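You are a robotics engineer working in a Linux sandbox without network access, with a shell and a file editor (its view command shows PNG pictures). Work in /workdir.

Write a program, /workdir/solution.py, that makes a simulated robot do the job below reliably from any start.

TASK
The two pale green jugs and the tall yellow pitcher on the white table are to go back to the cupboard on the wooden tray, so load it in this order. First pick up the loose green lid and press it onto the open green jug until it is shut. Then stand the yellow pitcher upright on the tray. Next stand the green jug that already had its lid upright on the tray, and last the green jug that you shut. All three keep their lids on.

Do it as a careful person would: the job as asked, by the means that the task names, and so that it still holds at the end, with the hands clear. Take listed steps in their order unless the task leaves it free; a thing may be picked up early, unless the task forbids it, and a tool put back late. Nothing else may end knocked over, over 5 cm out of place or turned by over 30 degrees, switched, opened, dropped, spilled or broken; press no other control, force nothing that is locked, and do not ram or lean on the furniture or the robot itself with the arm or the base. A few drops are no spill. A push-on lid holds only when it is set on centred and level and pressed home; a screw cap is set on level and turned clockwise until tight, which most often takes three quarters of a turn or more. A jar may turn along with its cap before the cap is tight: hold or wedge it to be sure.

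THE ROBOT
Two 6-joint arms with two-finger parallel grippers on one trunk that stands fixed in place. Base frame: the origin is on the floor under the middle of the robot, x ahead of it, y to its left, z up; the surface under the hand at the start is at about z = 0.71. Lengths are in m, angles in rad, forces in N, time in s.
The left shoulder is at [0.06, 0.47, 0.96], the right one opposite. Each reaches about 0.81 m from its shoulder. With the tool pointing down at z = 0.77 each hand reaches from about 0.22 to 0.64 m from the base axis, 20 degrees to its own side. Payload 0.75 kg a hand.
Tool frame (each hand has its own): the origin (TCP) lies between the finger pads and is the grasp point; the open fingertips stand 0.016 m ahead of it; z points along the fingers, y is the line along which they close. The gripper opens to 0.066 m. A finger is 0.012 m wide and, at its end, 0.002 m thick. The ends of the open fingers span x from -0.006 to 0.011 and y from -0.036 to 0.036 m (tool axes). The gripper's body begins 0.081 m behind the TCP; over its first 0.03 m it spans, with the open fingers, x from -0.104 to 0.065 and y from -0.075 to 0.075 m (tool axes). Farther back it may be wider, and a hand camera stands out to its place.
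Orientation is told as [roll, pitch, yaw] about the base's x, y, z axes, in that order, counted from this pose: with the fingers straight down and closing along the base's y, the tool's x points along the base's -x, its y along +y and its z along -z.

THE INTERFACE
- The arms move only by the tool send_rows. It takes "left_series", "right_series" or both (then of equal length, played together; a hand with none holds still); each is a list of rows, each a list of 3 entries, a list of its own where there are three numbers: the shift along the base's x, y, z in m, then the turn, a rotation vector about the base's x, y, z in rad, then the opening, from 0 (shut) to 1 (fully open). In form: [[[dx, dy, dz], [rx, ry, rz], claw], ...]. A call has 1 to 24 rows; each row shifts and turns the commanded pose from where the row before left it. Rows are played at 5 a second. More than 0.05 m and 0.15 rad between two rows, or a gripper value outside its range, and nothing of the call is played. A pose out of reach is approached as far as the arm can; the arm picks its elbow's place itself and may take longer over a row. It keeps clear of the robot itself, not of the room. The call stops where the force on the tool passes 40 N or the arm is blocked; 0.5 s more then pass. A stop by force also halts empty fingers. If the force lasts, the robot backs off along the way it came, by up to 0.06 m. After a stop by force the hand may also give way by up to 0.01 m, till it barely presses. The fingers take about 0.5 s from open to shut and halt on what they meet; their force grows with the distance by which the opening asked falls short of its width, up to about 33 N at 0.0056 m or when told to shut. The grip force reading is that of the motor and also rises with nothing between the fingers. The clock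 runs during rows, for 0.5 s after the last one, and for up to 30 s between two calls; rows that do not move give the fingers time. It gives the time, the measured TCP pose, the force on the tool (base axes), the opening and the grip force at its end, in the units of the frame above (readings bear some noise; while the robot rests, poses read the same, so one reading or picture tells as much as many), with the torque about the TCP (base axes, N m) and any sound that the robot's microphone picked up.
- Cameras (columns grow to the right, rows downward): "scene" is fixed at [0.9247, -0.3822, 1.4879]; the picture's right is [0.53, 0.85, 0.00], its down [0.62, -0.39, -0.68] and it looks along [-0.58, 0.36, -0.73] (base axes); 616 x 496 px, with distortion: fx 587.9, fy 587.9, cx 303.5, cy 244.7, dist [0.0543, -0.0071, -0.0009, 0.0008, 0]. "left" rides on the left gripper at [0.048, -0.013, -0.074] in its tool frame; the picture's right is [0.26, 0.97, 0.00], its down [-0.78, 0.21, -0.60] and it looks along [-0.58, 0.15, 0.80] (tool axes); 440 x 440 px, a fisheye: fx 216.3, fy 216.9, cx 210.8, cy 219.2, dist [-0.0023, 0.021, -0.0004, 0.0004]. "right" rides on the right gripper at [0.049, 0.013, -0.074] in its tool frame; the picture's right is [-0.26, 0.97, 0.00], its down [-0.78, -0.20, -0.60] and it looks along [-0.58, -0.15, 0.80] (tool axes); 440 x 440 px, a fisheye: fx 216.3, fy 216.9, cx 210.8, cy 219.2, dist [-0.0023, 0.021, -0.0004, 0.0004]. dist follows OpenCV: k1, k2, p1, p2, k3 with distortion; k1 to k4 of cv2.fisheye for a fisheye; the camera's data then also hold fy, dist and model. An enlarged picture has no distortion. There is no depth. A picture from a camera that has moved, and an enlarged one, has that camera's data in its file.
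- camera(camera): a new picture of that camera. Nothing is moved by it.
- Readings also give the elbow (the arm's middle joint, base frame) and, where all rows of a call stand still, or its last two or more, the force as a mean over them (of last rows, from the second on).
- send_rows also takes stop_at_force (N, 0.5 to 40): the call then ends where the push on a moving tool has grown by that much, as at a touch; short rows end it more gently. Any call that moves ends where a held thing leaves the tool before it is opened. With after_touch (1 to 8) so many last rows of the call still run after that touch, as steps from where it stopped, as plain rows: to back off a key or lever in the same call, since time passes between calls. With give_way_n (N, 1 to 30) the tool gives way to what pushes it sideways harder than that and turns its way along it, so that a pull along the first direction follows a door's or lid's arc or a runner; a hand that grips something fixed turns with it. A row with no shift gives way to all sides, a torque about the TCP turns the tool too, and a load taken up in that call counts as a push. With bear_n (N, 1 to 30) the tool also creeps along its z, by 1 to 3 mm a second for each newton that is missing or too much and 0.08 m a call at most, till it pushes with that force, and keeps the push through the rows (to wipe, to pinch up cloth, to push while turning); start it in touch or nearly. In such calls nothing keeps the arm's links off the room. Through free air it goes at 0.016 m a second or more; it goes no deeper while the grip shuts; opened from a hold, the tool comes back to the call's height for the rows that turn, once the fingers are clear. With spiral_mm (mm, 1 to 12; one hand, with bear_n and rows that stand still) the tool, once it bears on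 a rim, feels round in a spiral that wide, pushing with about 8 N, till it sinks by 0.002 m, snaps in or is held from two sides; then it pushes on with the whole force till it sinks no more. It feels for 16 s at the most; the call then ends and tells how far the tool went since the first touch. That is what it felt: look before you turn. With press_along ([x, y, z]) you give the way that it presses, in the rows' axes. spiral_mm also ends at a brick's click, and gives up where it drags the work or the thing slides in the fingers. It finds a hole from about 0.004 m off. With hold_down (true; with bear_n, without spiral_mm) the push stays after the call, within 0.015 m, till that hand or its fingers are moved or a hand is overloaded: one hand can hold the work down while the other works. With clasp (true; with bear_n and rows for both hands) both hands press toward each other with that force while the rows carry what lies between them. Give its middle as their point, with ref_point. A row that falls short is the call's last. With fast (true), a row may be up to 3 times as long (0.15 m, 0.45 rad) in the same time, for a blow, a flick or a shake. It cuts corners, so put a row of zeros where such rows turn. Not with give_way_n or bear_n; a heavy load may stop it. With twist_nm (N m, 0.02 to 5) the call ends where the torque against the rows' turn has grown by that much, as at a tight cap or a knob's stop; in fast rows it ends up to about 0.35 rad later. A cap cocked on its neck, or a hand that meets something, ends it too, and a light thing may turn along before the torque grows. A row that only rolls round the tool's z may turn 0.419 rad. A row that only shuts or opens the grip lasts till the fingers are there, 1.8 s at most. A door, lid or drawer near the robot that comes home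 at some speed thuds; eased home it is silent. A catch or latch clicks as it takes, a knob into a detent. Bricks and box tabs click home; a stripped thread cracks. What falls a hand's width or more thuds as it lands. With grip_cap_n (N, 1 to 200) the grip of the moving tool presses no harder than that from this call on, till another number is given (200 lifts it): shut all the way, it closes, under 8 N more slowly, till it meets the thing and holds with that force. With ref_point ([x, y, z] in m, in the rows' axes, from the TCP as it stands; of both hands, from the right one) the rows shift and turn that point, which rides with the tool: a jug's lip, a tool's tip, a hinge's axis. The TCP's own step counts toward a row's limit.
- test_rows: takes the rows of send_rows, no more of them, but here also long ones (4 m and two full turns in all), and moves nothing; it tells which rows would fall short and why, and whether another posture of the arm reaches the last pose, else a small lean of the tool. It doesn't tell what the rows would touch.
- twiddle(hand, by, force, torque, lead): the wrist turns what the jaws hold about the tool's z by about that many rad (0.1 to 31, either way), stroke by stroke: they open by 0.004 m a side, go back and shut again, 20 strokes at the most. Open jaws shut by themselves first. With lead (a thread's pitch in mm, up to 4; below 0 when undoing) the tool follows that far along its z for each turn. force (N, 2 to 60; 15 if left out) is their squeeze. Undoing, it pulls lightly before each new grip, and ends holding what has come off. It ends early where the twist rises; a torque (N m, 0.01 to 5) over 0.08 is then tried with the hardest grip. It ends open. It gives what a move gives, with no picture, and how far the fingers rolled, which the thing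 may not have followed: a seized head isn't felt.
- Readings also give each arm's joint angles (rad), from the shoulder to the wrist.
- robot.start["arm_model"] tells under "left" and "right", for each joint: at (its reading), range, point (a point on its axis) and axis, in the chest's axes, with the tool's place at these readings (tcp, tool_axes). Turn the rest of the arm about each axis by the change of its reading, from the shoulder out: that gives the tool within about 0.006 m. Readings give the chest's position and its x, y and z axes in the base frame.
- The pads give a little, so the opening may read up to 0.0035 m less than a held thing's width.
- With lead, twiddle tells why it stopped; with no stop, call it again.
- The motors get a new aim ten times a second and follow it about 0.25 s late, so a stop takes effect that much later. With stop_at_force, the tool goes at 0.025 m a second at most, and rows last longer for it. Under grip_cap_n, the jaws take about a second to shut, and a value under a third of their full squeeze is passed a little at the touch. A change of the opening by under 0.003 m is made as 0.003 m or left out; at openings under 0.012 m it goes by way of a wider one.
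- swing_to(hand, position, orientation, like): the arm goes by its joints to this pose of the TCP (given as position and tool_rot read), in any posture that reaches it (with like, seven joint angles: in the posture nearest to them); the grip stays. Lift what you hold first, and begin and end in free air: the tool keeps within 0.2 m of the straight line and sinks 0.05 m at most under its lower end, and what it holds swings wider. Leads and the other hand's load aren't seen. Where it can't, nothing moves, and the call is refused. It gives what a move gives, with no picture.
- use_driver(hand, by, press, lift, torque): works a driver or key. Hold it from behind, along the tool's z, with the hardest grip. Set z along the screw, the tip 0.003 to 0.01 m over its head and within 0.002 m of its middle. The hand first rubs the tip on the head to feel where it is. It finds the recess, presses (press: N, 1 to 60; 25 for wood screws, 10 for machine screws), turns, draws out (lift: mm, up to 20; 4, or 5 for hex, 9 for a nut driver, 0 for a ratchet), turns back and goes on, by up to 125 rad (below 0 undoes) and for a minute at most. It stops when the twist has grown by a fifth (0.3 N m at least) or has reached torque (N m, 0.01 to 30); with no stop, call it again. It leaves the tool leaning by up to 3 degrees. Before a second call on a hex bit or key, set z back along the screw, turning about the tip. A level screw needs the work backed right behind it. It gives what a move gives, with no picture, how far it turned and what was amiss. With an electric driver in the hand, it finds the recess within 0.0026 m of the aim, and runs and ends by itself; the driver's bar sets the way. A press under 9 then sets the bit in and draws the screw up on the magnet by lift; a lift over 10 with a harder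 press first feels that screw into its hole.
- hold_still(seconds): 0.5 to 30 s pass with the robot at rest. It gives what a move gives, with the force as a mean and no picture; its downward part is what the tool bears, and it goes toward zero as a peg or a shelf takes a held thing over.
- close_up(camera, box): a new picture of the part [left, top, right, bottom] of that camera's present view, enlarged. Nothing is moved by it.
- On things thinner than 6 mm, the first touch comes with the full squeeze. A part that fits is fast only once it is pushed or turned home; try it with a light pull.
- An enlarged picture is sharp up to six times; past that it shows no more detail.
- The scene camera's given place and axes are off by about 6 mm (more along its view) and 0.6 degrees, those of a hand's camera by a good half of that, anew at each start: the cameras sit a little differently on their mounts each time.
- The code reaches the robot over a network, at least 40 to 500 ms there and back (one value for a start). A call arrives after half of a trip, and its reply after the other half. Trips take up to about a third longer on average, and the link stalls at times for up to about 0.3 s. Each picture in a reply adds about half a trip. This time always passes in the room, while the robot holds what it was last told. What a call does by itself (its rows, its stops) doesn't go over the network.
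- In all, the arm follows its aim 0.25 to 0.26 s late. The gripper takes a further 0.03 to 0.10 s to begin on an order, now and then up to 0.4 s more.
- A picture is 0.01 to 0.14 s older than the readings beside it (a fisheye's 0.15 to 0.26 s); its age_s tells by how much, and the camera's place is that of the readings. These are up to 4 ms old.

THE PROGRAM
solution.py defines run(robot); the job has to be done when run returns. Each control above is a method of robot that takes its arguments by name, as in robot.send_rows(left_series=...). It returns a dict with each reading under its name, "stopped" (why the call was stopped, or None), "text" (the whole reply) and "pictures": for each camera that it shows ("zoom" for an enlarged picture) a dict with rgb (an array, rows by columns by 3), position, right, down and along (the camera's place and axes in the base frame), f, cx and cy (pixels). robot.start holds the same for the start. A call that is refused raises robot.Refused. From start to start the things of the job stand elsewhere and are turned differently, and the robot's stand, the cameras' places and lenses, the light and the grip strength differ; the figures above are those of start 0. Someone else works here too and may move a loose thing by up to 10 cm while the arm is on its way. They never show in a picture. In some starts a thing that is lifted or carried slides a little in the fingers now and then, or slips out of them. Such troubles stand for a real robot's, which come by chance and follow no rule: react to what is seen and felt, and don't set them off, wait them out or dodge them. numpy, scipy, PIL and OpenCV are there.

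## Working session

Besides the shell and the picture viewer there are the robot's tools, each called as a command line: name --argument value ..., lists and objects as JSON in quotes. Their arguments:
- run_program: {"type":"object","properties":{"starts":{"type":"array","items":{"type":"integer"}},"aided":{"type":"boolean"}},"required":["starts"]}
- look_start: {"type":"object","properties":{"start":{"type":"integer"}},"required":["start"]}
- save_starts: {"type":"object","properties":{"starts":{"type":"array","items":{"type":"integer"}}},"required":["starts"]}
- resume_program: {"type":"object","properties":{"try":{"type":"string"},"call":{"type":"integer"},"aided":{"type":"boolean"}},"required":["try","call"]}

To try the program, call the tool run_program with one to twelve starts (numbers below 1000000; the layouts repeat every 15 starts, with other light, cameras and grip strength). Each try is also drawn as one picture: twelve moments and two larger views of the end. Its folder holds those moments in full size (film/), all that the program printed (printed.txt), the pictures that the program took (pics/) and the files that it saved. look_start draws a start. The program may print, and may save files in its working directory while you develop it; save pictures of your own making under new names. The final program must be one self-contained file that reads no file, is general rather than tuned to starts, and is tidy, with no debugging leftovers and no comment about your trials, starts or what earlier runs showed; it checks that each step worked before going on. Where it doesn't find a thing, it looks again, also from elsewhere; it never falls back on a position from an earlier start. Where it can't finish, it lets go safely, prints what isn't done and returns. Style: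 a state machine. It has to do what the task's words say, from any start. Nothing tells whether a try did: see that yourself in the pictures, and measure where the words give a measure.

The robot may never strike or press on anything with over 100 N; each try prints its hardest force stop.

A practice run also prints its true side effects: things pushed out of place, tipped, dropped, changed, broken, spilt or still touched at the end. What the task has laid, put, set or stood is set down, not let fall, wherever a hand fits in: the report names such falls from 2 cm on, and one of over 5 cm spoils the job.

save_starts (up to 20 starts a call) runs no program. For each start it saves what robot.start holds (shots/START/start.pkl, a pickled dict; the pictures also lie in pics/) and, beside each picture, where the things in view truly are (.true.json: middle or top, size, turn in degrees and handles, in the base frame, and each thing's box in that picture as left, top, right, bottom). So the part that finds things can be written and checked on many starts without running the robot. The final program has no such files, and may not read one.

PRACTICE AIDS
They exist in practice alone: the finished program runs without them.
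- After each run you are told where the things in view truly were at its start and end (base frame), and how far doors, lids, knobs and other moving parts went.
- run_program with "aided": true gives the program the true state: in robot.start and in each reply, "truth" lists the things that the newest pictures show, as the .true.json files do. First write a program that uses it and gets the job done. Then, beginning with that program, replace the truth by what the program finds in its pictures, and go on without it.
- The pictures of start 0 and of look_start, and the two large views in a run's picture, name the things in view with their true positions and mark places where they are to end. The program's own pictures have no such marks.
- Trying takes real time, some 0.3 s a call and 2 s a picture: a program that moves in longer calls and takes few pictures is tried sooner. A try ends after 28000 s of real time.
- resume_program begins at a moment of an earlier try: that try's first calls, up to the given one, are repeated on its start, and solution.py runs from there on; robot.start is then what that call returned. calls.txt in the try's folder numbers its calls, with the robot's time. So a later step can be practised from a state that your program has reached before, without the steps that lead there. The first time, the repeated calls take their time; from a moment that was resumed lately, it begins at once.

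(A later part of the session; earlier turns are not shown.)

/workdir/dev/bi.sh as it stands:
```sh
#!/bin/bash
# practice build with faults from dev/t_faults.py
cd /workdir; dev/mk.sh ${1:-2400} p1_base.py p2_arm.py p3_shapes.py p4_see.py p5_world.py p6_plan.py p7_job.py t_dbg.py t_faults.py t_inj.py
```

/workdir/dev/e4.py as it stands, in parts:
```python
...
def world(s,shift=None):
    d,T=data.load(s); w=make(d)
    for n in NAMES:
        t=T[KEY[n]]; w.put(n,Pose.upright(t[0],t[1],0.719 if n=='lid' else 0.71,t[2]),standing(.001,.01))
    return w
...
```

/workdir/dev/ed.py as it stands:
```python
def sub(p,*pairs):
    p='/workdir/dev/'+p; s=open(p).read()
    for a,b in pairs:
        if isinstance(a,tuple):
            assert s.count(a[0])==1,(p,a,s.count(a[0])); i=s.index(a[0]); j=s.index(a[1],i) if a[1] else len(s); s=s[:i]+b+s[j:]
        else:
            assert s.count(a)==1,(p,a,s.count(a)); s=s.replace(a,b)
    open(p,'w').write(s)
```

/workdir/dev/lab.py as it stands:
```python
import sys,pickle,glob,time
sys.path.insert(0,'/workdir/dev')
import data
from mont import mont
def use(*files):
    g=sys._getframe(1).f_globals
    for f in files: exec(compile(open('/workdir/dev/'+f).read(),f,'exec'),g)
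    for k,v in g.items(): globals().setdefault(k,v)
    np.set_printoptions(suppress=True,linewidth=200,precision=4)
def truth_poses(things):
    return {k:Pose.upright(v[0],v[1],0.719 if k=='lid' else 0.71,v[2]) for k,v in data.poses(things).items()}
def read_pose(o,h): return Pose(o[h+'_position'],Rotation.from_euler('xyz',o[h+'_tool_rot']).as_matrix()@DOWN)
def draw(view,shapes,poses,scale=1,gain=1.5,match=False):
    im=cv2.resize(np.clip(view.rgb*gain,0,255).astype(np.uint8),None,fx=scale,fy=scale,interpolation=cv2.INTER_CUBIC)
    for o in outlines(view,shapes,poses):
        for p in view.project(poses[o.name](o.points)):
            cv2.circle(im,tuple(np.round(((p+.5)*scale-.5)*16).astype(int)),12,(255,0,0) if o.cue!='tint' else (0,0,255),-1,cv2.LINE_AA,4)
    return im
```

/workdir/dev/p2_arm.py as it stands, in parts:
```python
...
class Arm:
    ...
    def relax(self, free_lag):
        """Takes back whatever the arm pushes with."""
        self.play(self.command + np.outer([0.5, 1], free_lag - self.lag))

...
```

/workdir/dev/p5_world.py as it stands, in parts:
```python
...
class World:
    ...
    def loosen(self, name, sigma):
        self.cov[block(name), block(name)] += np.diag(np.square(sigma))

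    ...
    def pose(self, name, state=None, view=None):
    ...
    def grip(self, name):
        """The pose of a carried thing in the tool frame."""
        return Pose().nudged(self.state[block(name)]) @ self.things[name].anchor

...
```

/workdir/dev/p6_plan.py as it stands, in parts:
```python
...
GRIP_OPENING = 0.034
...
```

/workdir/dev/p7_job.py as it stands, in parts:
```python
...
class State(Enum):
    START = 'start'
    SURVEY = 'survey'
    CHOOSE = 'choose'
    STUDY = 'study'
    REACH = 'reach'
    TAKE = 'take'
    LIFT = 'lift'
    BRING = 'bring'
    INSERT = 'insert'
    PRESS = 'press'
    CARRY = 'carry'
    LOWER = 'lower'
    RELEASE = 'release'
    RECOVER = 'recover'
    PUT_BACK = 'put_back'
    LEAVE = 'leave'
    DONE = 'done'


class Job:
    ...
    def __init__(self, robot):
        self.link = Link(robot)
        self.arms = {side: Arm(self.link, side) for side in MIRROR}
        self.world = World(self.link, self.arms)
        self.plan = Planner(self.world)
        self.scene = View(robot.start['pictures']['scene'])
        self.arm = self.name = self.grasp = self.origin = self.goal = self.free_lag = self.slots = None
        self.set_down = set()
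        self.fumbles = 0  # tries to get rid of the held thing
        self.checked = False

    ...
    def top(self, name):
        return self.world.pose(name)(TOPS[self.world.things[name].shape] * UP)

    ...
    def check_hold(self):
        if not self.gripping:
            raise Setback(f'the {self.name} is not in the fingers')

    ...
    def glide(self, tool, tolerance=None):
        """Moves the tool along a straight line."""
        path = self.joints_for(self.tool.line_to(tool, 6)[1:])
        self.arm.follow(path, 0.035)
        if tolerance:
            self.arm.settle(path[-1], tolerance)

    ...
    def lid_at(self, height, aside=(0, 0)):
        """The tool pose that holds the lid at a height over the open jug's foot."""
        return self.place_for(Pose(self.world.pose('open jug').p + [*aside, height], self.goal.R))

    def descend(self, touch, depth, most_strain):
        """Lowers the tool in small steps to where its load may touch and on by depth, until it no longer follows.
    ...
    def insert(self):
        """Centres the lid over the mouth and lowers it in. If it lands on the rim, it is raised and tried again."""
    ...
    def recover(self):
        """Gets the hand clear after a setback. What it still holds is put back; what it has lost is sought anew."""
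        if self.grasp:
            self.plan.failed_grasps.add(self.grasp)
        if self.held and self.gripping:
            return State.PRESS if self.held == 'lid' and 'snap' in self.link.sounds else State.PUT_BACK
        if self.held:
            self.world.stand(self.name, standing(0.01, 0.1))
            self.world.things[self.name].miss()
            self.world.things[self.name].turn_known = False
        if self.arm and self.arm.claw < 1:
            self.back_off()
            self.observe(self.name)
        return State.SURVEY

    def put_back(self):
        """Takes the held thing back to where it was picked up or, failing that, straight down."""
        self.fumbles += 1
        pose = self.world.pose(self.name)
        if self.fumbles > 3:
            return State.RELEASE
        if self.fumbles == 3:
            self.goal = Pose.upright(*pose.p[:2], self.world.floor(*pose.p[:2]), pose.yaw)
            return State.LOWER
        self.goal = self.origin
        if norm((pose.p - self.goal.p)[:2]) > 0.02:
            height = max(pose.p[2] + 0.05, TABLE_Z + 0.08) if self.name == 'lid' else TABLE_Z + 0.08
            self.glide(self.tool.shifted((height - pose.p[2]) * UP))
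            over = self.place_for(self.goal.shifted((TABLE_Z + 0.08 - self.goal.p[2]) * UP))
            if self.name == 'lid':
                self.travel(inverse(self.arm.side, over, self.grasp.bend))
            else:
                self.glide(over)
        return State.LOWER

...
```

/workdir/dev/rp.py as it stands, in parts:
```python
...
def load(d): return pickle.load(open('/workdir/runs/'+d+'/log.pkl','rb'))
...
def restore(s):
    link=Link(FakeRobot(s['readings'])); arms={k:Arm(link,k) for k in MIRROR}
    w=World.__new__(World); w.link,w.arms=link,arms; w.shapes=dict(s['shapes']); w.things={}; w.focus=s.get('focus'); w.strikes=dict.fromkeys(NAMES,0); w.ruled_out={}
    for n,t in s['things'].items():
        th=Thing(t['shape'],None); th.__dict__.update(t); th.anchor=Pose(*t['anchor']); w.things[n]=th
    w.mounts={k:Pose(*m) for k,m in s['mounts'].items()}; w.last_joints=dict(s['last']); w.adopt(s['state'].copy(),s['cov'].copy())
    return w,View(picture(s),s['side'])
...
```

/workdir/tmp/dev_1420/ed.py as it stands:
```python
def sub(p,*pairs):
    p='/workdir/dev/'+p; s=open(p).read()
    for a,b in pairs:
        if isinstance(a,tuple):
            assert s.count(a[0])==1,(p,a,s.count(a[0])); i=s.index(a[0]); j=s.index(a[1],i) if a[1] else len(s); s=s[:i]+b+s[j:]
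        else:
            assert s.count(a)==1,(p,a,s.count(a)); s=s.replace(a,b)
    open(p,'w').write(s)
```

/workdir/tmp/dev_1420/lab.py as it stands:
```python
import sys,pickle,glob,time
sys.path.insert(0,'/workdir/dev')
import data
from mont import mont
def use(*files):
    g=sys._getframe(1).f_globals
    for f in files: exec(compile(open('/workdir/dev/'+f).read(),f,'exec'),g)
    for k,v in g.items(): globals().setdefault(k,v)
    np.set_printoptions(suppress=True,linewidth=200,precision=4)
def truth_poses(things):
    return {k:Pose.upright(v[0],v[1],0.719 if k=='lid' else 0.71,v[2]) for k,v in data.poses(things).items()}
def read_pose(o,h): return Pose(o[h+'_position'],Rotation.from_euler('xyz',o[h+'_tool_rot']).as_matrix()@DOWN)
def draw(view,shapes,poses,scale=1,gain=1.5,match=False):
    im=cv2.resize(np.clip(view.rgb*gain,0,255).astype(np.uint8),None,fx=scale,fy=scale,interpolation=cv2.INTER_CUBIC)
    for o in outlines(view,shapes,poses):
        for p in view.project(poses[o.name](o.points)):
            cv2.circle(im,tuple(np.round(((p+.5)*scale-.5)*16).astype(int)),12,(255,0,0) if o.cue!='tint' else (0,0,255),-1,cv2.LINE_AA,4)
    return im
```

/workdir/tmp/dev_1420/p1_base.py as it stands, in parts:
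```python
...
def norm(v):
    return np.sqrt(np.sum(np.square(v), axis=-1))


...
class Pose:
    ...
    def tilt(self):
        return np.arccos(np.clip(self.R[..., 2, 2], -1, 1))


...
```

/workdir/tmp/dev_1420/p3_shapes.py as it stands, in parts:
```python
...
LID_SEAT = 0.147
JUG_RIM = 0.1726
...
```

View /workdir/runs/021_start4004/film.png

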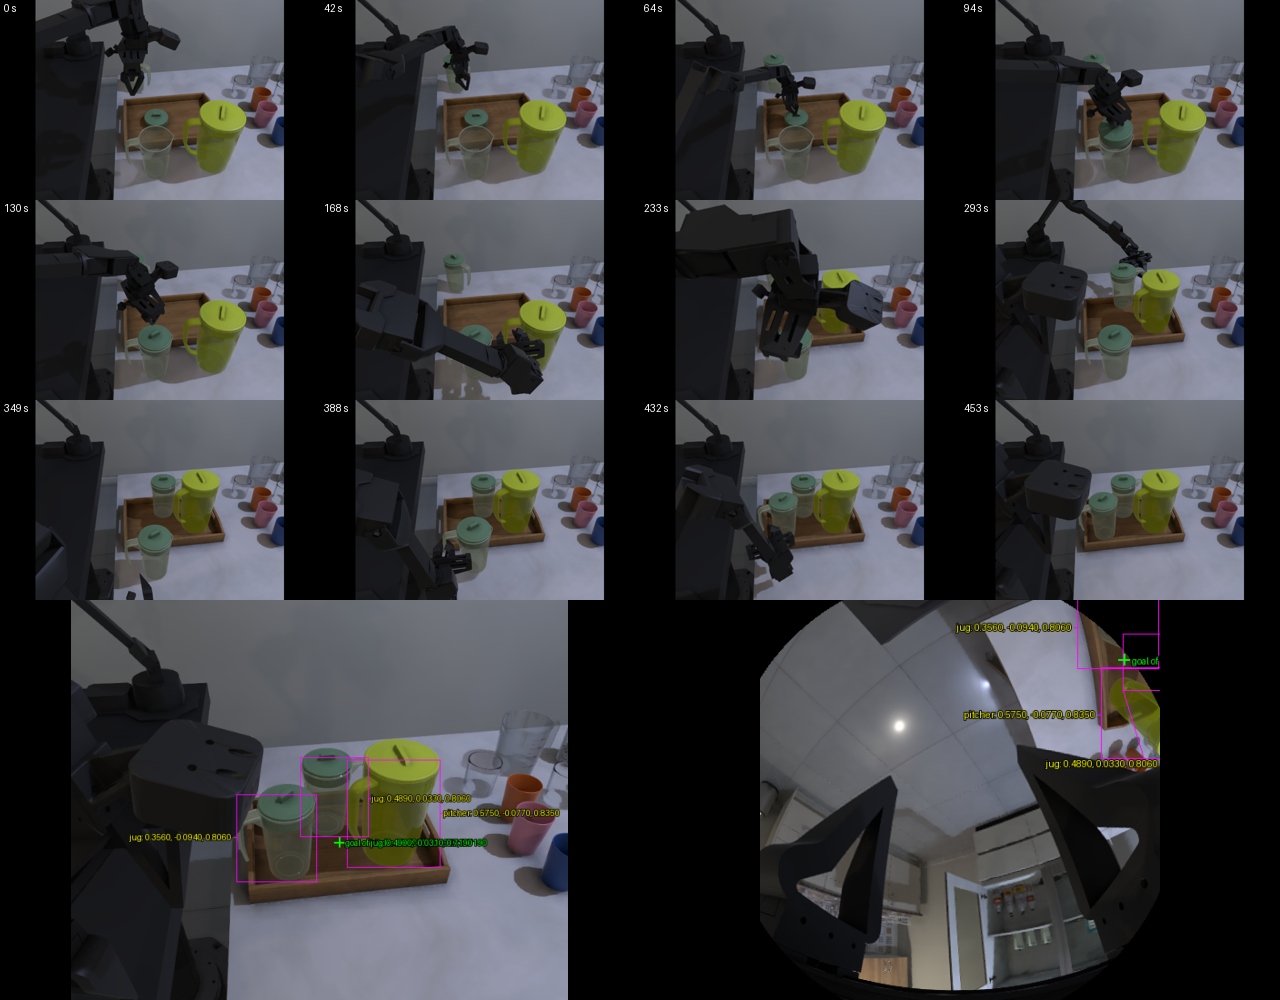

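```bash
cd /workdir; tail -12 runs/021_start4004/calls.txt | cut -c1-200; grep -v '^  o' runs/021_start4004/log.txt; python3 - <<'E'
import pickle,numpy as np
np.set_printoptions(suppress=True,precision=2,linewidth=200)
S,T=pickle.load(open('/workdir/runs/021_start4004/log.pkl','rb'))
for t in T[-8:]: print(t['n'],t['state'],t['side'],t['q'],t['tool'])
print(S[-1]['readings']['right_joint angles'],S[-1]['readings']['right_tool_rot'],S[-1]['readings']['right_position'])
E
```

```text
237 432.2 s send_rows
238 432.6 s camera
239 434.2 s close_up
240 436.0 s camera
241 439.5 s send_rows
242 444.4 s send_rows
243 445.7 s send_rows
244 446.1 s camera
245 447.8 s close_up
246 448.7 s close_up
247 450.5 s close_up
248 452.2 s close_up
START None call 0 t 0 
SURVEY None call 6 t 19 
CHOOSE None call 12 t 19 
STUDY lid call 12 t 19 
   grasp right 1 lean 15 d skew 0 rib v 1.0
REACH lid call 16 t 38 w 0.0660
   grasp right 1 lean 15 d skew 0 rib v 1.0
TAKE lid call 24 t 48 w 0.0660
LIFT lid call 34 t 68 w 0.0092
BRING lid call 38 t 71 w 0.0092
INSERT lid call 43 t 82 w 0.0092
   descend below 25.0 strain 1.2
PRESS lid call 68 t 116 w 0.0092
   heard snap call 74 t 123.2
RELEASE open jug call 75 t 124 w 0.0092
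CHOOSE open jug call 80 t 129 w 0.0343
STUDY pitcher call 80 t 129 w 0.0343
   grasp right 1 lean 70 U skew 0 handle v -0.2
REACH pitcher call 83 t 139 w 0.0660
   grasp right 1 lean 70 U skew 0 handle v -0.3
TAKE pitcher call 91 t 156 w 0.0660
LIFT pitcher call 100 t 178 w 0.0109
CARRY pitcher call 104 t 181 w 0.0109
LOWER pitcher call 107 t 193 w 0.0109
   descend below -0.1 strain 6.1
RELEASE pitcher call 125 t 215 w 0.0109
CHOOSE pitcher call 130 t 219 w 0.0337
STUDY lidded jug call 130 t 219 w 0.0337
   grasp left 1 lean 70 U skew 0 handle v -0.5
REACH lidded jug call 135 t 240 w 0.0660
   grasp left 1 lean 70 U skew 0 handle v -0.5
TAKE lidded jug call 143 t 255 w 0.0660
LIFT lidded jug call 153 t 278 w 0.0079
CARRY lidded jug call 157 t 280 w 0.0079
LOWER lidded jug call 160 t 292 w 0.0079
   descend below 1.4 strain 6.2
RELEASE lidded jug call 180 t 316 w 0.0079
CHOOSE lidded jug call 185 t 321 w 0.0340
STUDY open jug call 185 t 321 w 0.0340
   grasp right 1 lean 80 U skew 0 handle v -0.0
REACH open jug call 190 t 340 w 0.0657
   grasp right 1 lean 80 U skew 0 handle v -0.0
TAKE open jug call 198 t 357 w 0.0657
LIFT open jug call 208 t 384 w 0.0083
CARRY open jug call 212 t 387 w 0.0079
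LOWER open jug call 215 t 401 w 0.0083
   descend below 2.7 strain 9.6
RELEASE open jug call 235 t 426 w 0.0083
CHOOSE open jug call 240 t 432 w 0.0340
SURVEY open jug call 240 t 432 w 0.0340
CHOOSE open jug call 248 t 446 
LEAVE open jug call 248 t 446 
233 lower right [0.55 0.63 2.22 1.81 1.32 0.28] [ 0.28 -0.12  0.84]
234 lower right [0.55 0.64 2.21 1.81 1.32 0.28] [ 0.28 -0.11  0.84]
235 lower right [0.55 0.64 2.21 1.81 1.32 0.27] [ 0.28 -0.11  0.84]
236 release right [0.55 0.64 2.21 1.81 1.33 0.27] [ 0.28 -0.11  0.84]
237 release right [0.32 0.59 2.27 1.58 1.39 0.28] [ 0.3  -0.19  0.86]
241 survey right [0.31 0.58 2.27 1.58 1.4  0.27] [ 0.29 -0.19  0.86]
242 survey right [-0.26 -0.54  1.83  0.08  1.68  0.03] [ 0.28 -0.51  1.14]
243 survey right [-0.29 -0.59  1.8   0.    1.7   0.01] [ 0.26 -0.53  1.16]
[-0.295, -0.588, 0.0, 1.796, 0.007, 1.674, -0.01] [0.004, -0.26, -0.284] [0.2663, -0.5311, 1.1562]
```

```bash
cd /workdir; export OMP_NUM_THREADS=1; cat > dev/um.py <<'E'
# unaided runs: estimated middles after the first survey and at each take; tilts and slides while carried
import sys; sys.path.insert(0,'/workdir/dev')
from rp import *
blank=cv2.imencode('.png',np.zeros((4,4,3),np.uint8))[1]
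def mid(w,n):
    p=w.pose(n); return (p(np.array([{'pitcher':0.021,'lid':0,'tray':0}.get(n,0.0195),0,0]))[:2]*1000).round().astype(int).tolist()
for d in sorted(glob.glob('/workdir/runs/%s_start*'%sys.argv[1])):
    S,T=load(d.split('/')[-1]); first=None; o=[]; prev=None; tilt={}
    for s in S:
        w,_=restore(dict(s,pic=dict(s['pic'],rgb=blank)))
        if first is None and s['step']=='study': first={n:mid(w,n) for n in w.things}
        for n,t in w.things.items():
            if t.carrier: tilt[n]=max(tilt.get(n,0),round(float(np.degrees(w.pose(n).tilt))))
    print(d.split('/')[-1],first,tilt)
E
python3 dev/um.py 021
```

```text
021_start4000 {'pitcher': [645, -303], 'tray': [544, -84], 'lid': [485, -85], 'lidded jug': [391, 212], 'open jug': [436, -313]} {'lid': 2, 'pitcher': 2, 'lidded jug': 9, 'open jug': 2}
021_start4001 {'pitcher': [448, -253], 'tray': [533, -26], 'lid': [490, 16], 'lidded jug': [689, 319], 'open jug': [293, -111]} {'lid': 1, 'pitcher': 2, 'lidded jug': 2, 'open jug': 1}
021_start4002 {'pitcher': [657, -315], 'tray': [555, -95], 'lid': [495, -96], 'lidded jug': [429, 165], 'open jug': [447, -326]} {'lid': 2, 'pitcher': 3, 'lidded jug': 1, 'open jug': 2}
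021_start4003 {'pitcher': [643, -295], 'tray': [542, -76], 'lid': [482, -77], 'lidded jug': [395, 221], 'open jug': [435, -306]} {'lid': 3, 'pitcher': 2, 'lidded jug': 1, 'open jug': 2}
021_start4004 {'pitcher': [582, -256], 'tray': [483, -36], 'lid': [423, -36], 'lidded jug': [361, 233], 'open jug': [374, -266]} {'lid': 2, 'pitcher': 3, 'lidded jug': 3, 'open jug': 2}
021_start4005 {'pitcher': [584, -220], 'tray': [481, -1], 'lid': [422, -2], 'lidded jug': [340, 245], 'open jug': [375, -231]} {'lid': 2, 'pitcher': 7, 'lidded jug': 5, 'open jug': 1}
021_start4006 {'pitcher': [677, -367], 'tray': [579, -146], 'lid': [519, -146], 'lidded jug': [443, 111], 'open jug': [467, -374]} {'lid': 2, 'pitcher': 2, 'lidded jug': 1, 'open jug': 2}
021_start4007 {'pitcher': [504, -285], 'tray': [588, -58], 'lid': [546, -16], 'lidded jug': [672, 237], 'open jug': [349, -143]} {'lid': 3, 'pitcher': 1, 'lidded jug': 1, 'open jug': 2}
```

```bash
cd /workdir; export OMP_NUM_THREADS=1; cp -r dev tmp/dev_021; grep -v '^  o' runs/020_start3003/log.txt | head -60; grep -n "" runs/020_start3003/calls.txt | sed -n 30,45p; grep -A12 "^INSERT" runs/021_start4004/log.txt | cut -c1-120;  sed -n 43,70p runs/021_start4004/calls.txt | tr '\n' ';'
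```

```text
START None call 0 t 0 
SURVEY None call 6 t 17 
CHOOSE None call 12 t 17 
STUDY lid call 12 t 17 
   grasp right 1 lean 15 d skew 0 rib v 1.0
REACH lid call 16 t 33 w 0.0660
   grasp right 1 lean 15 d skew 0 rib v 0.8
TAKE lid call 24 t 41 w 0.0660
LIFT lid call 34 t 58 w 0.0092
   INJECT {'kind': 'slip', 'state': 'lift', 'step': 'lid', 'open': 0.025, 'send': 1, 'done': 1} 7
   width after slip 0.0
lift: injected: the thing left the tool
RECOVER lid call 36 t 62 w 0.0000
SURVEY lid call 41 t 66 w 0.0340
CHOOSE lid call 50 t 78 
STUDY lid call 50 t 78 
   grasp right 1 lean 25 d skew 0 rib v -0.2
REACH lid call 54 t 91 w 0.0660
   grasp right 1 lean 25 d skew 0 rib v -0.2
TAKE lid call 62 t 99 w 0.0660
LIFT lid call 72 t 116 w 0.0094
BRING lid call 76 t 119 w 0.0092
INSERT lid call 81 t 128 w 0.0092
   descend below 25.5 strain 2.5
PRESS lid call 102 t 155 w 0.0092
   heard snap call 107 t 159.7
RELEASE open jug call 108 t 161 w 0.0092
CHOOSE open jug call 113 t 166 w 0.0342
STUDY pitcher call 113 t 166 w 0.0342
   grasp right 1 lean 60 U skew 0 handle v -1.1
REACH pitcher call 116 t 177 w 0.0660
   grasp right 1 lean 60 U skew 0 handle v -1.1
TAKE pitcher call 124 t 196 w 0.0660
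LIFT pitcher call 134 t 217 w 0.0110
   INJECT {'kind': 'slip', 'state': 'lift', 'step': 'pitcher', 'open': 0.025, 'send': 1, 'at': 1, 'done': 1} 6
   width after slip 0.0116
CARRY pitcher call 138 t 220 w 0.0116
LOWER pitcher call 141 t 230 w 0.0116
   descend below 1.3 strain 6.1
RELEASE pitcher call 160 t 250 w 0.0116
CHOOSE pitcher call 165 t 254 w 0.0336
STUDY lidded jug call 165 t 254 w 0.0336
   grasp left 1 lean 80 U skew 0 handle v -0.0
REACH lidded jug call 170 t 273 w 0.0660
   grasp left 1 lean 80 U skew 0 handle v -0.0
TAKE lidded jug call 178 t 287 w 0.0660
LIFT lidded jug call 188 t 308 w 0.0084
CARRY lidded jug call 192 t 310 w 0.0084
   INJECT {'kind': 'slip', 'state': 'carry', 'step': 'lidded jug', 'open': 0.025, 'rows': 9, 'at': 0.3, 'done': 1} 14
   width after slip 0.0084
LOWER lidded jug call 196 t 326 w 0.0084
   descend below 0.1 strain 10.4
RELEASE lidded jug call 215 t 347 w 0.0084
CHOOSE lidded jug call 220 t 351 w 0.0342
STUDY open jug call 220 t 351 w 0.0342
   grasp right 1 lean 80 U skew 0 handle v -0.1
REACH open jug call 225 t 369 w 0.0656
   grasp right 1 lean 80 U skew 0 handle v -0.1
TAKE open jug call 234 t 385 w 0.0656
LIFT open jug call 244 t 406 w 0.0084
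30:30 51.3 s close_up
31:31 52.2 s camera
32:32 54.7 s send_rows
33:33 56.5 s send_rows
34:34 57.9 s send_rows
35:35 61.1 s send_rows
36:36 62.1 s swing_to
37:37 63.5 s send_rows
38:38 66.3 s send_rows
39:39 66.6 s camera
40:40 67.4 s close_up
41:41 68.5 s camera
42:42 70.6 s send_rows
43:43 75.4 s send_rows
44:44 77.6 s send_rows
45:45 77.9 s camera
INSERT lid call 43 t 82 w 0.0092
  o023 scene 0.4s +P +T +L -J +O
  o024 scene 0.4s +P -T +L -J +O
  o025 right 0.4s -P +T +L -J +O
  o026 scene 0.4s +P +T +L -J +O
  o027 scene 0.4s +P -T +L -J +O
  o028 right 0.4s -P +T +L -J +O
   descend below 25.0 strain 1.2
PRESS lid call 68 t 116 w 0.0092
   heard snap call 74 t 123.2
RELEASE open jug call 75 t 124 w 0.0092
  o029 scene 0.4s +P +T -J +O
  o030 scene 0.3s +P -T -J +O
43 84.8 s camera;44 89.0 s send_rows;45 90.9 s send_rows;46 92.0 s send_rows;47 93.3 s send_rows;48 93.8 s camera;49 94.8 s close_up;50 95.8 s camera;51 97.5 s send_rows;52 98.6 s send_rows;53 99.0 s camera;54 100.1 s close_up;55 101.1 s camera;56 102.8 s send_rows;57 103.9 s send_rows;58 105.1 s send_rows;59 106.2 s send_rows;60 107.4 s send_rows;61 108.5 s send_rows;62 109.7 s send_rows;63 110.8 s send_rows;64 112.0 s send_rows;65 113.1 s send_rows;66 114.2 s send_rows;67 115.3 s send_rows;68 116.5 s send_rows;69 117.6 s send_rows;70 118.7 s send_rows;
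```

```bash
cd /workdir; export OMP_NUM_THREADS=1; python3 - <<'E'
import sys; sys.path.insert(0,'dev')
from ed import sub
sub('p7_job.py',
("    RECOVER = 'recover'\n","    RECOVER = 'recover'\n    REGRIP = 'regrip'\n"),
("""        if self.held and self.gripping:
            return State.PRESS if self.held == 'lid' and 'snap' in self.link.sounds else State.PUT_BACK
""","""        if self.held == 'lid' and 'snap' in self.link.sounds:
            return State.PRESS
        if self.held and self.gripping:
            return State.PUT_BACK
        if self.held == 'lid' and not self.fumbles and norm((self.top('lid') - self.top('open jug'))[:2]) < 0.03:
            return State.REGRIP
"""),
("    def put_back(self):",
'''    def regrip(self):
        """Follows a lid that has slipped into the jug's mouth and takes it again."""
        self.fumbles = 1
        self.arm.grip(GRIP_OPENING)
        self.glide(self.lid_at(JUG_RIM + 0.012), 0.002)
        self.free_lag = self.arm.lag
        self.descend(self.lid_at(JUG_RIM), JUG_RIM - LID_SEAT, 0.008)
        self.arm.relax(self.free_lag)
        self.arm.grip(0)
        self.check_hold()
        self.fumbles = 0
        self.world.loosen('lid', [0.004] * 3 + [0.05] * 3)
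        return State.LIFT

    def put_back(self):'''),
("        self.fumbles = 0  # tries to get rid of the held thing\n","        self.fumbles = 0  # tries to put back or regain the held thing\n"))
E
cat > dev/t_faults.py <<'E'
def mv(state,step,things,by,blind=0): return dict(kind='move',state=state,step=step,things=things.split(','),by=by,blind=blind)
def sl(state,step,open_,**k): return dict(kind='slip',state=state,step=step,open=open_,**k)
INJ={
3002:[mv('bring','lid','open jug',(0.0,-0.06,0.3)),mv('carry','pitcher','tray',(0.05,0.05,0.0)),mv('reach','lidded jug','lidded jug',(0.03,0.03,0.2),2)],
3004:[sl('insert','lid',0.025,send=3),mv('study','lidded jug','lidded jug',(0.15,0.12,0.0))],
3005:[sl('insert','lid',0.025,send=1,at=1),sl('carry','pitcher',0.04,rows=9,at=0.3,long=5),sl('carry','open jug',0.04,rows=9,at=0.9,long=5)],
3006:[sl('bring','lid',0.025,send=1,at=0.4),sl('lift','lidded jug',0.05,send=1,at=1,long=6),mv('reach','open jug','open jug',(0.0,-0.03,0.0),3)],
}
E
dev/bi.sh 2400
```

```text
built
```

run_program --starts '[3002,3004,3005,3006]' --aided true

```text
start 3002: the program ran to its end; ended at 578 s after 340 calls; force stops 0; side effects: none; picture: runs/022_start3002/film.png
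truly, at the start (base frame, m): jug middle [0.338, -0.14, 0.797], turned -135.0 degrees; pitcher middle [0.493, -0.281, 0.826], turned -135.0 degrees; tray top [0.578, -0.055, 0.719], turned -45.0 degrees; jug middle [0.661, 0.242, 0.797], turned -34.0 degrees; pitcher lid middle [0.508, -0.295, 0.938], turned -135.0 degrees; jug lid middle [0.536, -0.013, 0.745], turned -135.0 degrees
truly, at the end (base frame, m): jug middle [0.439, 0.001, 0.806], turned -126.0 degrees; pitcher middle [0.654, -0.098, 0.835], turned -107.0 degrees; tray top [0.578, -0.055, 0.719], turned -45.0 degrees; jug middle [0.569, 0.013, 0.806], turned -29.0 degrees
bring: the open jug is out of reach
take: something was moved

start 3004: the program ran to its end; ended at 495 s after 335 calls; force stops 0; side effects: none; picture: runs/022_start3004/film.png
truly, at the start (base frame, m): jug middle [0.431, -0.328, 0.797], turned -90.0 degrees; pitcher middle [0.639, -0.318, 0.826], turned -90.0 degrees; tray top [0.54, -0.098, 0.719], turned 0.0 degrees; jug middle [0.402, 0.233, 0.797], turned -67.0 degrees; jug lid middle [0.42, 0.241, 0.882], turned -67.0 degrees; pitcher lid middle [0.66, -0.318, 0.938], turned -90.0 degrees; jug lid middle [0.48, -0.098, 0.745], turned -90.0 degrees; wooden tray middle [0.54, -0.098, 0.741], turned 0.0 degrees
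truly, at the end (base frame, m): jug middle [0.403, -0.162, 0.806], turned -74.0 degrees; pitcher middle [0.618, -0.141, 0.835], turned -75.0 degrees; tray top [0.54, -0.098, 0.719], turned 0.0 degrees; jug middle [0.504, -0.039, 0.806], turned -95.0 degrees
insert: injected: the thing left the tool

start 3005: the program did not end by itself; ended at 1274 s after 702 calls; force stops 0; side effects: pitcher tipped; pitcher was dropped, not set down; picture: runs/022_start3005/film.png
truly, at the start (base frame, m): jug middle [0.431, -0.39, 0.797], turned -90.0 degrees; pitcher middle [0.639, -0.38, 0.826], turned -90.0 degrees; tray top [0.54, -0.16, 0.719], turned 0.0 degrees; jug middle [0.422, 0.143, 0.797], turned 143.0 degrees; jug lid middle [0.41, 0.127, 0.882], turned 143.0 degrees; jug lid middle [0.48, -0.16, 0.745], turned -90.0 degrees; wooden tray middle [0.54, -0.16, 0.741], turned 0.0 degrees; pitcher lid middle [0.66, -0.38, 0.938], turned -90.0 degrees
truly, at the end (base frame, m): jug middle [0.332, -0.407, 0.797], turned -80.0 degrees; pitcher middle [0.533, -0.126, 0.778], turned 137.0 degrees; tray top [0.54, -0.16, 0.719], turned 0.0 degrees; jug middle [0.422, 0.143, 0.797], turned 143.0 degrees; jug lid middle [0.41, 0.127, 0.882], turned 143.0 degrees; pitcher lid middle [0.642, -0.097, 0.788], turned 137.0 degrees; wooden tray middle [0.54, -0.16, 0.741], turned 0.0 degrees; jug lid middle [0.352, -0.403, 0.882], turned -56.0 degrees

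start 3006: the program did not end by itself; ended at 1693 s after 907 calls; force stops 0; side effects: jug tipped; picture: runs/022_start3006/film.png
truly, at the start (base frame, m): jug middle [0.38, -0.237, 0.797], turned -90.0 degrees; pitcher middle [0.589, -0.227, 0.826], turned -90.0 degrees; tray top [0.49, -0.007, 0.719], turned 0.0 degrees; jug middle [0.322, 0.268, 0.797], turned 114.0 degrees; jug lid middle [0.304, 0.26, 0.882], turned 114.0 degrees; jug lid middle [0.43, -0.007, 0.745], turned -90.0 degrees; wooden tray middle [0.49, -0.007, 0.741], turned 0.0 degrees; pitcher lid middle [0.61, -0.227, 0.938], turned -90.0 degrees
truly, at the end (base frame, m): jug middle [0.38, -0.237, 0.797], turned -90.0 degrees; pitcher middle [0.571, -0.052, 0.835], turned -73.0 degrees; tray top [0.49, -0.007, 0.719], turned 0.0 degrees; jug middle [0.304, 0.167, 0.76], turned 76.0 degrees; jug lid middle [0.399, -0.237, 0.882], turned -55.0 degrees
```

```bash
cd /workdir; for s in 3002 3004; do echo == $s; grep -v '^  o' runs/022_start$s/log.txt | grep -v "grasp" | cut -c1-110 | awk '{printf "%s | ", $0}' | cut -c1-2600; echo; done; ls runs/022_start3005 | tail -5; tail -3 runs/022_start3005/printed.txt; tail -3 runs/022_start3006/printed.txt
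```

```text
== 3002
START None call 0 t 0  | SURVEY None call 6 t 18  | CHOOSE None call 17 t 35 w 0.0659 | STUDY lid call 17 t 35 w 0.0659 | REACH lid call 21 t 44 w 0.0659 | TAKE lid call 29 t 52 w 0.0659 | LIFT lid call 38 t 70 w 0.0092 |    INJECT {'kind': 'move', 'state': 'bring', 'step': 'lid', 'things': ['open jug'], 'by': (0.0, -0.06, 0.3), ' | BRING lid call 42 t 72 w 0.0092 | bring: the open jug is out of reach | RECOVER lid call 42 t 72 w 0.0092 | PUT_BACK lid call 42 t 72 w 0.0092 | LOWER lid call 42 t 72 w 0.0092 |    descend below -0.5 strain 3.7 | RELEASE lid call 57 t 92 w 0.0092 | CHOOSE lid call 62 t 97 w 0.0343 | STUDY lid call 62 t 97 w 0.0343 | REACH lid call 67 t 107 w 0.0659 | TAKE lid call 75 t 116 w 0.0659 | LIFT lid call 89 t 137 w 0.0092 | BRING lid call 93 t 140 w 0.0092 | INSERT lid call 98 t 148 w 0.0091 |    descend below 25.5 strain 2.1 | PRESS lid call 136 t 188 w 0.0091 |    heard snap call 142 t 193.1 | RELEASE open jug call 143 t 194 w 0.0091 | CHOOSE open jug call 148 t 200 w 0.0342 | STUDY pitcher call 148 t 200 w 0.0342 | REACH pitcher call 153 t 215 w 0.0659 | TAKE pitcher call 162 t 232 w 0.0659 | LIFT pitcher call 172 t 252 w 0.0109 |    INJECT {'kind': 'move', 'state': 'carry', 'step': 'pitcher', 'things': ['tray'], 'by': (0.05, 0.05, 0.0), ' | CARRY pitcher call 176 t 254 w 0.0108 | LOWER pitcher call 179 t 268 w 0.0099 |    descend below 0.2 strain 8.0 | RELEASE pitcher call 198 t 288 w 0.0099 | CHOOSE pitcher call 203 t 294 w 0.0339 | STUDY lidded jug call 203 t 294 w 0.0339 |    INJECT {'kind': 'move', 'state': 'reach', 'step': 'lidded jug', 'things': ['lidded jug'], 'by': (0.03, 0.03 | REACH lidded jug call 209 t 327 w 0.0659 |    blind |    blind | TAKE lidded jug call 213 t 352 w 0.0659 | take: something was moved | RECOVER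 lidded jug call 219 t 357 w 0.0340 | SURVEY lidded jug call 224 t 366 w 0.0440 | CHOOSE lidded jug call 233 t 380  | STUDY lidded jug call 233 t 380  | REACH lidded jug call 235 t 401 w 0.0659 | TAKE lidded jug call 243 t 425 w 0.0659 | LIFT lidded jug call 252 t 443 w 0.0078 | CARRY lidded jug call 256 t 445 w 0.0081 | LOWER lidded jug call 258 t 454 w 0.0080 |    descend below 0.8 strain 7.1 | RELEASE lidded jug call 277 t 473 w 0.0080 | CHOOSE lidded jug call 282 t 479 w 0.0340 | STUDY open jug call 282 t 479 w 0.0340 | REACH open jug call 286 t 492 w 0.0659 | TAKE open jug call 294 t 506 w 0.0659 | LIFT open jug call 303 t 525 w 0.0080 | CARRY open jug call 307 t 527 w 0.0078 | LOWER open jug call 309 t 536 w 0.0078 |    descend below 1.2 strain 5.6 | RELEASE open jug call 327 t 555 w 0.0078 | CHOOSE 

== 3004
START None call 0 t 0  | SURVEY None call 5 t 15  | CHOOSE None call 11 t 15  | STUDY lid call 11 t 15  | REACH lid call 15 t 32 w 0.0659 | TAKE lid call 23 t 39 w 0.0659 | LIFT lid call 32 t 55 w 0.0094 | BRING lid call 36 t 57 w 0.0094 | INSERT lid call 41 t 66 w 0.0094 |    INJECT {'kind': 'slip', 'state': 'insert', 'step': 'lid', 'open': 0.025, 'send': 3, 'done': 1} 1 |    width after slip 0.0 | insert: injected: the thing left the tool | RECOVER lid call 45 t 77 w 0.0000 | REGRIP lid call 45 t 77 w 0.0000 |    descend below 25.6 strain 0.7 | LIFT lid call 63 t 95 w 0.0094 | BRING lid call 67 t 97 w 0.0094 | INSERT lid call 71 t 101 w 0.0094 |    descend below 12.9 strain 13.8 |    descend below 25.3 strain -0.9 | PRESS lid call 132 t 163 w 0.0094 |    heard snap call 138 t 168.1 | RELEASE open jug call 139 t 169 w 0.0094 | CHOOSE open jug call 144 t 173 w 0.0343 | STUDY pitcher call 144 t 173 w 0.0343 | REACH pitcher call 147 t 184 w 0.0659 | TAKE pitcher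 call 155 t 201 w 0.0659 | LIFT pitcher call 164 t 218 w 0.0109 | CARRY pitcher call 168 t 220 w 0.0109 | LOWER pitcher call 170 t 228 w 0.0109 |    descend below 2.1 strain 7.3 | RELEASE pitcher call 189 t 246 w 0.0109 | CHOOSE pitcher call 194 t 250 w 0.0339 |    INJECT {'kind': 'move', 'state': 'study', 'step': 'lidded jug', 'things': ['lidded jug'], 'by': (0.15, 0.12 | STUDY lidded jug call 194 t 250 w 0.0339 | REACH lidded jug call 199 t 267 w 0.0659 | SURVEY lidded jug call 199 t 267 w 0.0659 | CHOOSE lidded jug call 220 t 298  | STUDY lidded jug call 220 t 298  | REACH lidded jug call 222 t 306 w 0.0659 | TAKE lidded jug call 232 t 327 w 0.0659 | LIFT lidded jug call 241 t 345 w 0.0082 | CARRY lidded jug call 245 t 348 w 0.0082 | LOWER lidded jug call 248 t 364 w 0.0086 |    descend below 3.5 strain 8.2 | RELEASE lidded jug call 268 t 383 w 0.0086 | CHOOSE lidded jug call 273 t 388 w 0.0343 | STUDY open jug call 273 t 388 w 0.0343 | REACH open jug call 278 t 405 w 0.0659 | TAKE open jug call 287 t 419 w 0.0659 | LIFT open jug call 296 t 439 w 0.0082 | CARRY open jug call 300 t 441 w 0.0082 | LOWER open jug call 303 t 452 w 0.0082 |    descend below 2.1 strain 6.6 | RELEASE open jug call 322 t 471 w 0.0082 | CHOOSE open jug call 327 t 476 w 0.0343 | SURVEY open jug call 327 t 476 w 0.0343 | CHOOSE open jug call 335 t 488  | LEAVE open jug call 335 t 488  | 

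o368.jpg
o369.jpg
pics
printed.txt
solution.py
```

View /workdir/runs/022_start3005/film.png

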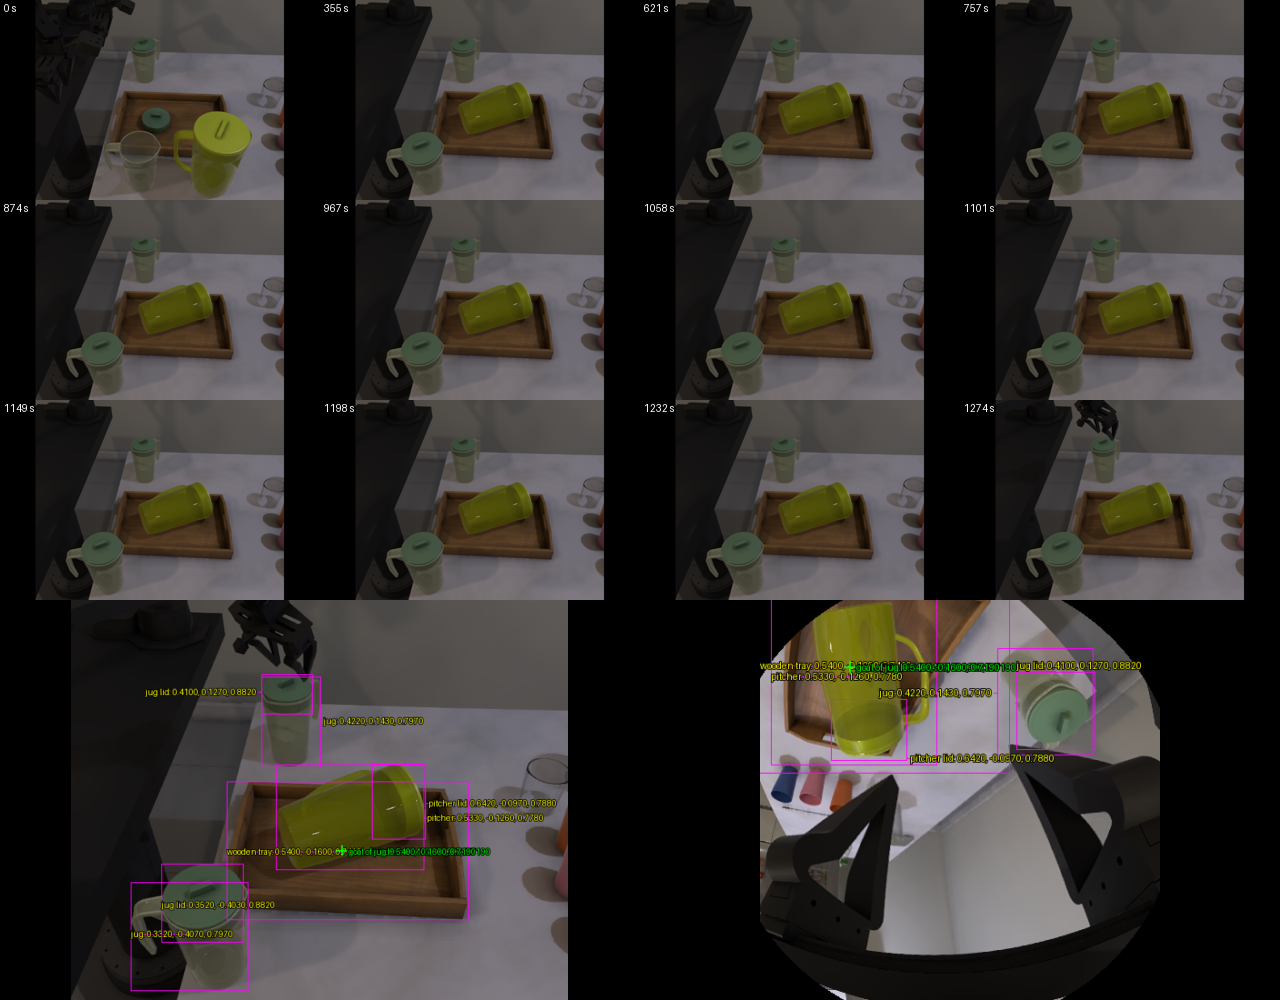

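View /workdir/runs/022_start3006/film.png

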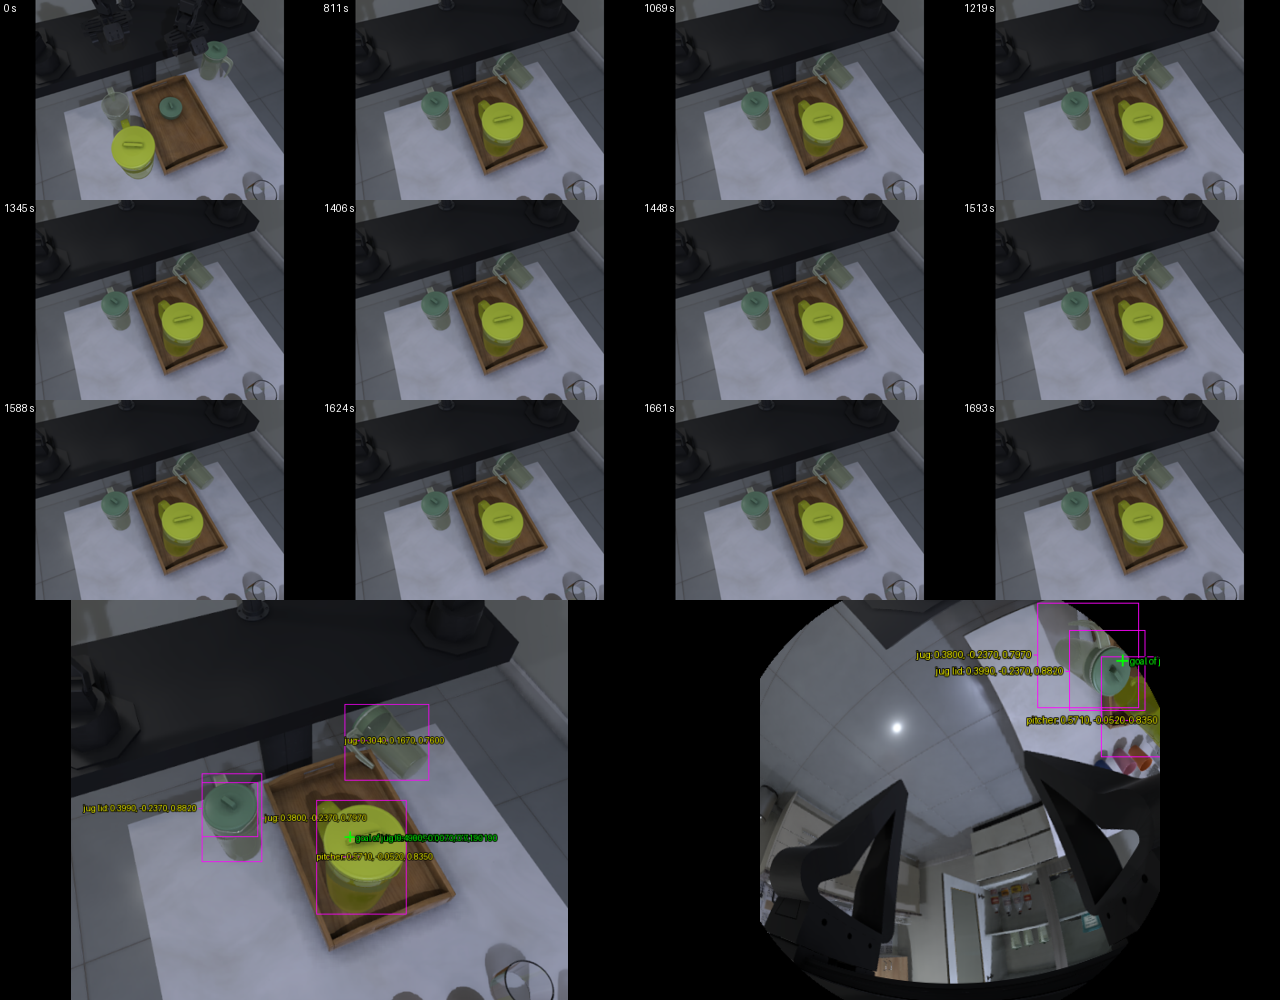

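```bash
cd /workdir; export OMP_NUM_THREADS=1; cat dev/wd.py; for s in 3005 3006; do echo == $s; ls runs/022_start$s | grep -v jpg; grep -v '^  o' runs/022_start$s/log.txt | cut -c1-150 | head -70; done
```

```text
import signal as _sig, threading as _thr, os as _os
def _late(*a): raise TimeoutError('practice watchdog')
_sig.signal(_sig.SIGALRM,_late); _sig.alarm(WATCH)
_t=_thr.Timer(WATCH+40,lambda:_os._exit(3)); _t.daemon=True; _t.start()
== 3005
calls.txt
film
film.png
pics
printed.txt
solution.py
== 3006
calls.txt
film
film.png
pics
printed.txt
solution.pygrep: runs/022_start3005/log.txt: No such file or directory
grep: runs/022_start3006/log.txt: No such file or directory
```

```bash
cd /workdir; export OMP_NUM_THREADS=1; cat runs/022_start3005/printed.txt | tail -5; ls runs/022_start3005/pics | head -4; ls runs/022_start3005/pics | wc -l; cat dev/mont.py | head -20; cd runs/022_start3005; python3 /workdir/dev/mont.py /workdir/tmp/m1.png 6 260 $(for i in $(seq 18 3 87); do printf "o%03d.jpg " $i; done); cd ../022_start3006;  python3 /workdir/dev/mont.py /workdir/tmp/m2.png 6 260 $(for i in $(seq 70 2 116); do printf "o%03d.jpg " $i; done)
```

```text
000_left.json
000_left.png
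000_right.json
000_right.png
746
import sys, glob
from PIL import Image, ImageDraw
def mont(files,out,cols=3,size=None,labels=None):
    ims=[Image.open(f).convert('RGB') if isinstance(f,str) else Image.fromarray(f) for f in files]
    if size: ims=[i.resize((size,int(i.height*size/i.width)),Image.LANCZOS) for i in ims]
    w=max(i.width for i in ims); h=max(i.height for i in ims)
    W=Image.new('RGB',(w*min(cols,len(ims)),h*((len(ims)+cols-1)//cols)))
    for k,i in enumerate(ims):
        lab=labels[k] if labels else (files[k].split('/')[-1] if isinstance(files[k],str) else str(k))
        ImageDraw.Draw(i).text((4,4),lab,fill=(255,60,60))
        W.paste(i,(w*(k%cols),h*(k//cols)))
    W.save(out)
if __name__=='__main__':
    mont(sys.argv[4:],sys.argv[1],int(sys.argv[2]),int(sys.argv[3]) or None)
```

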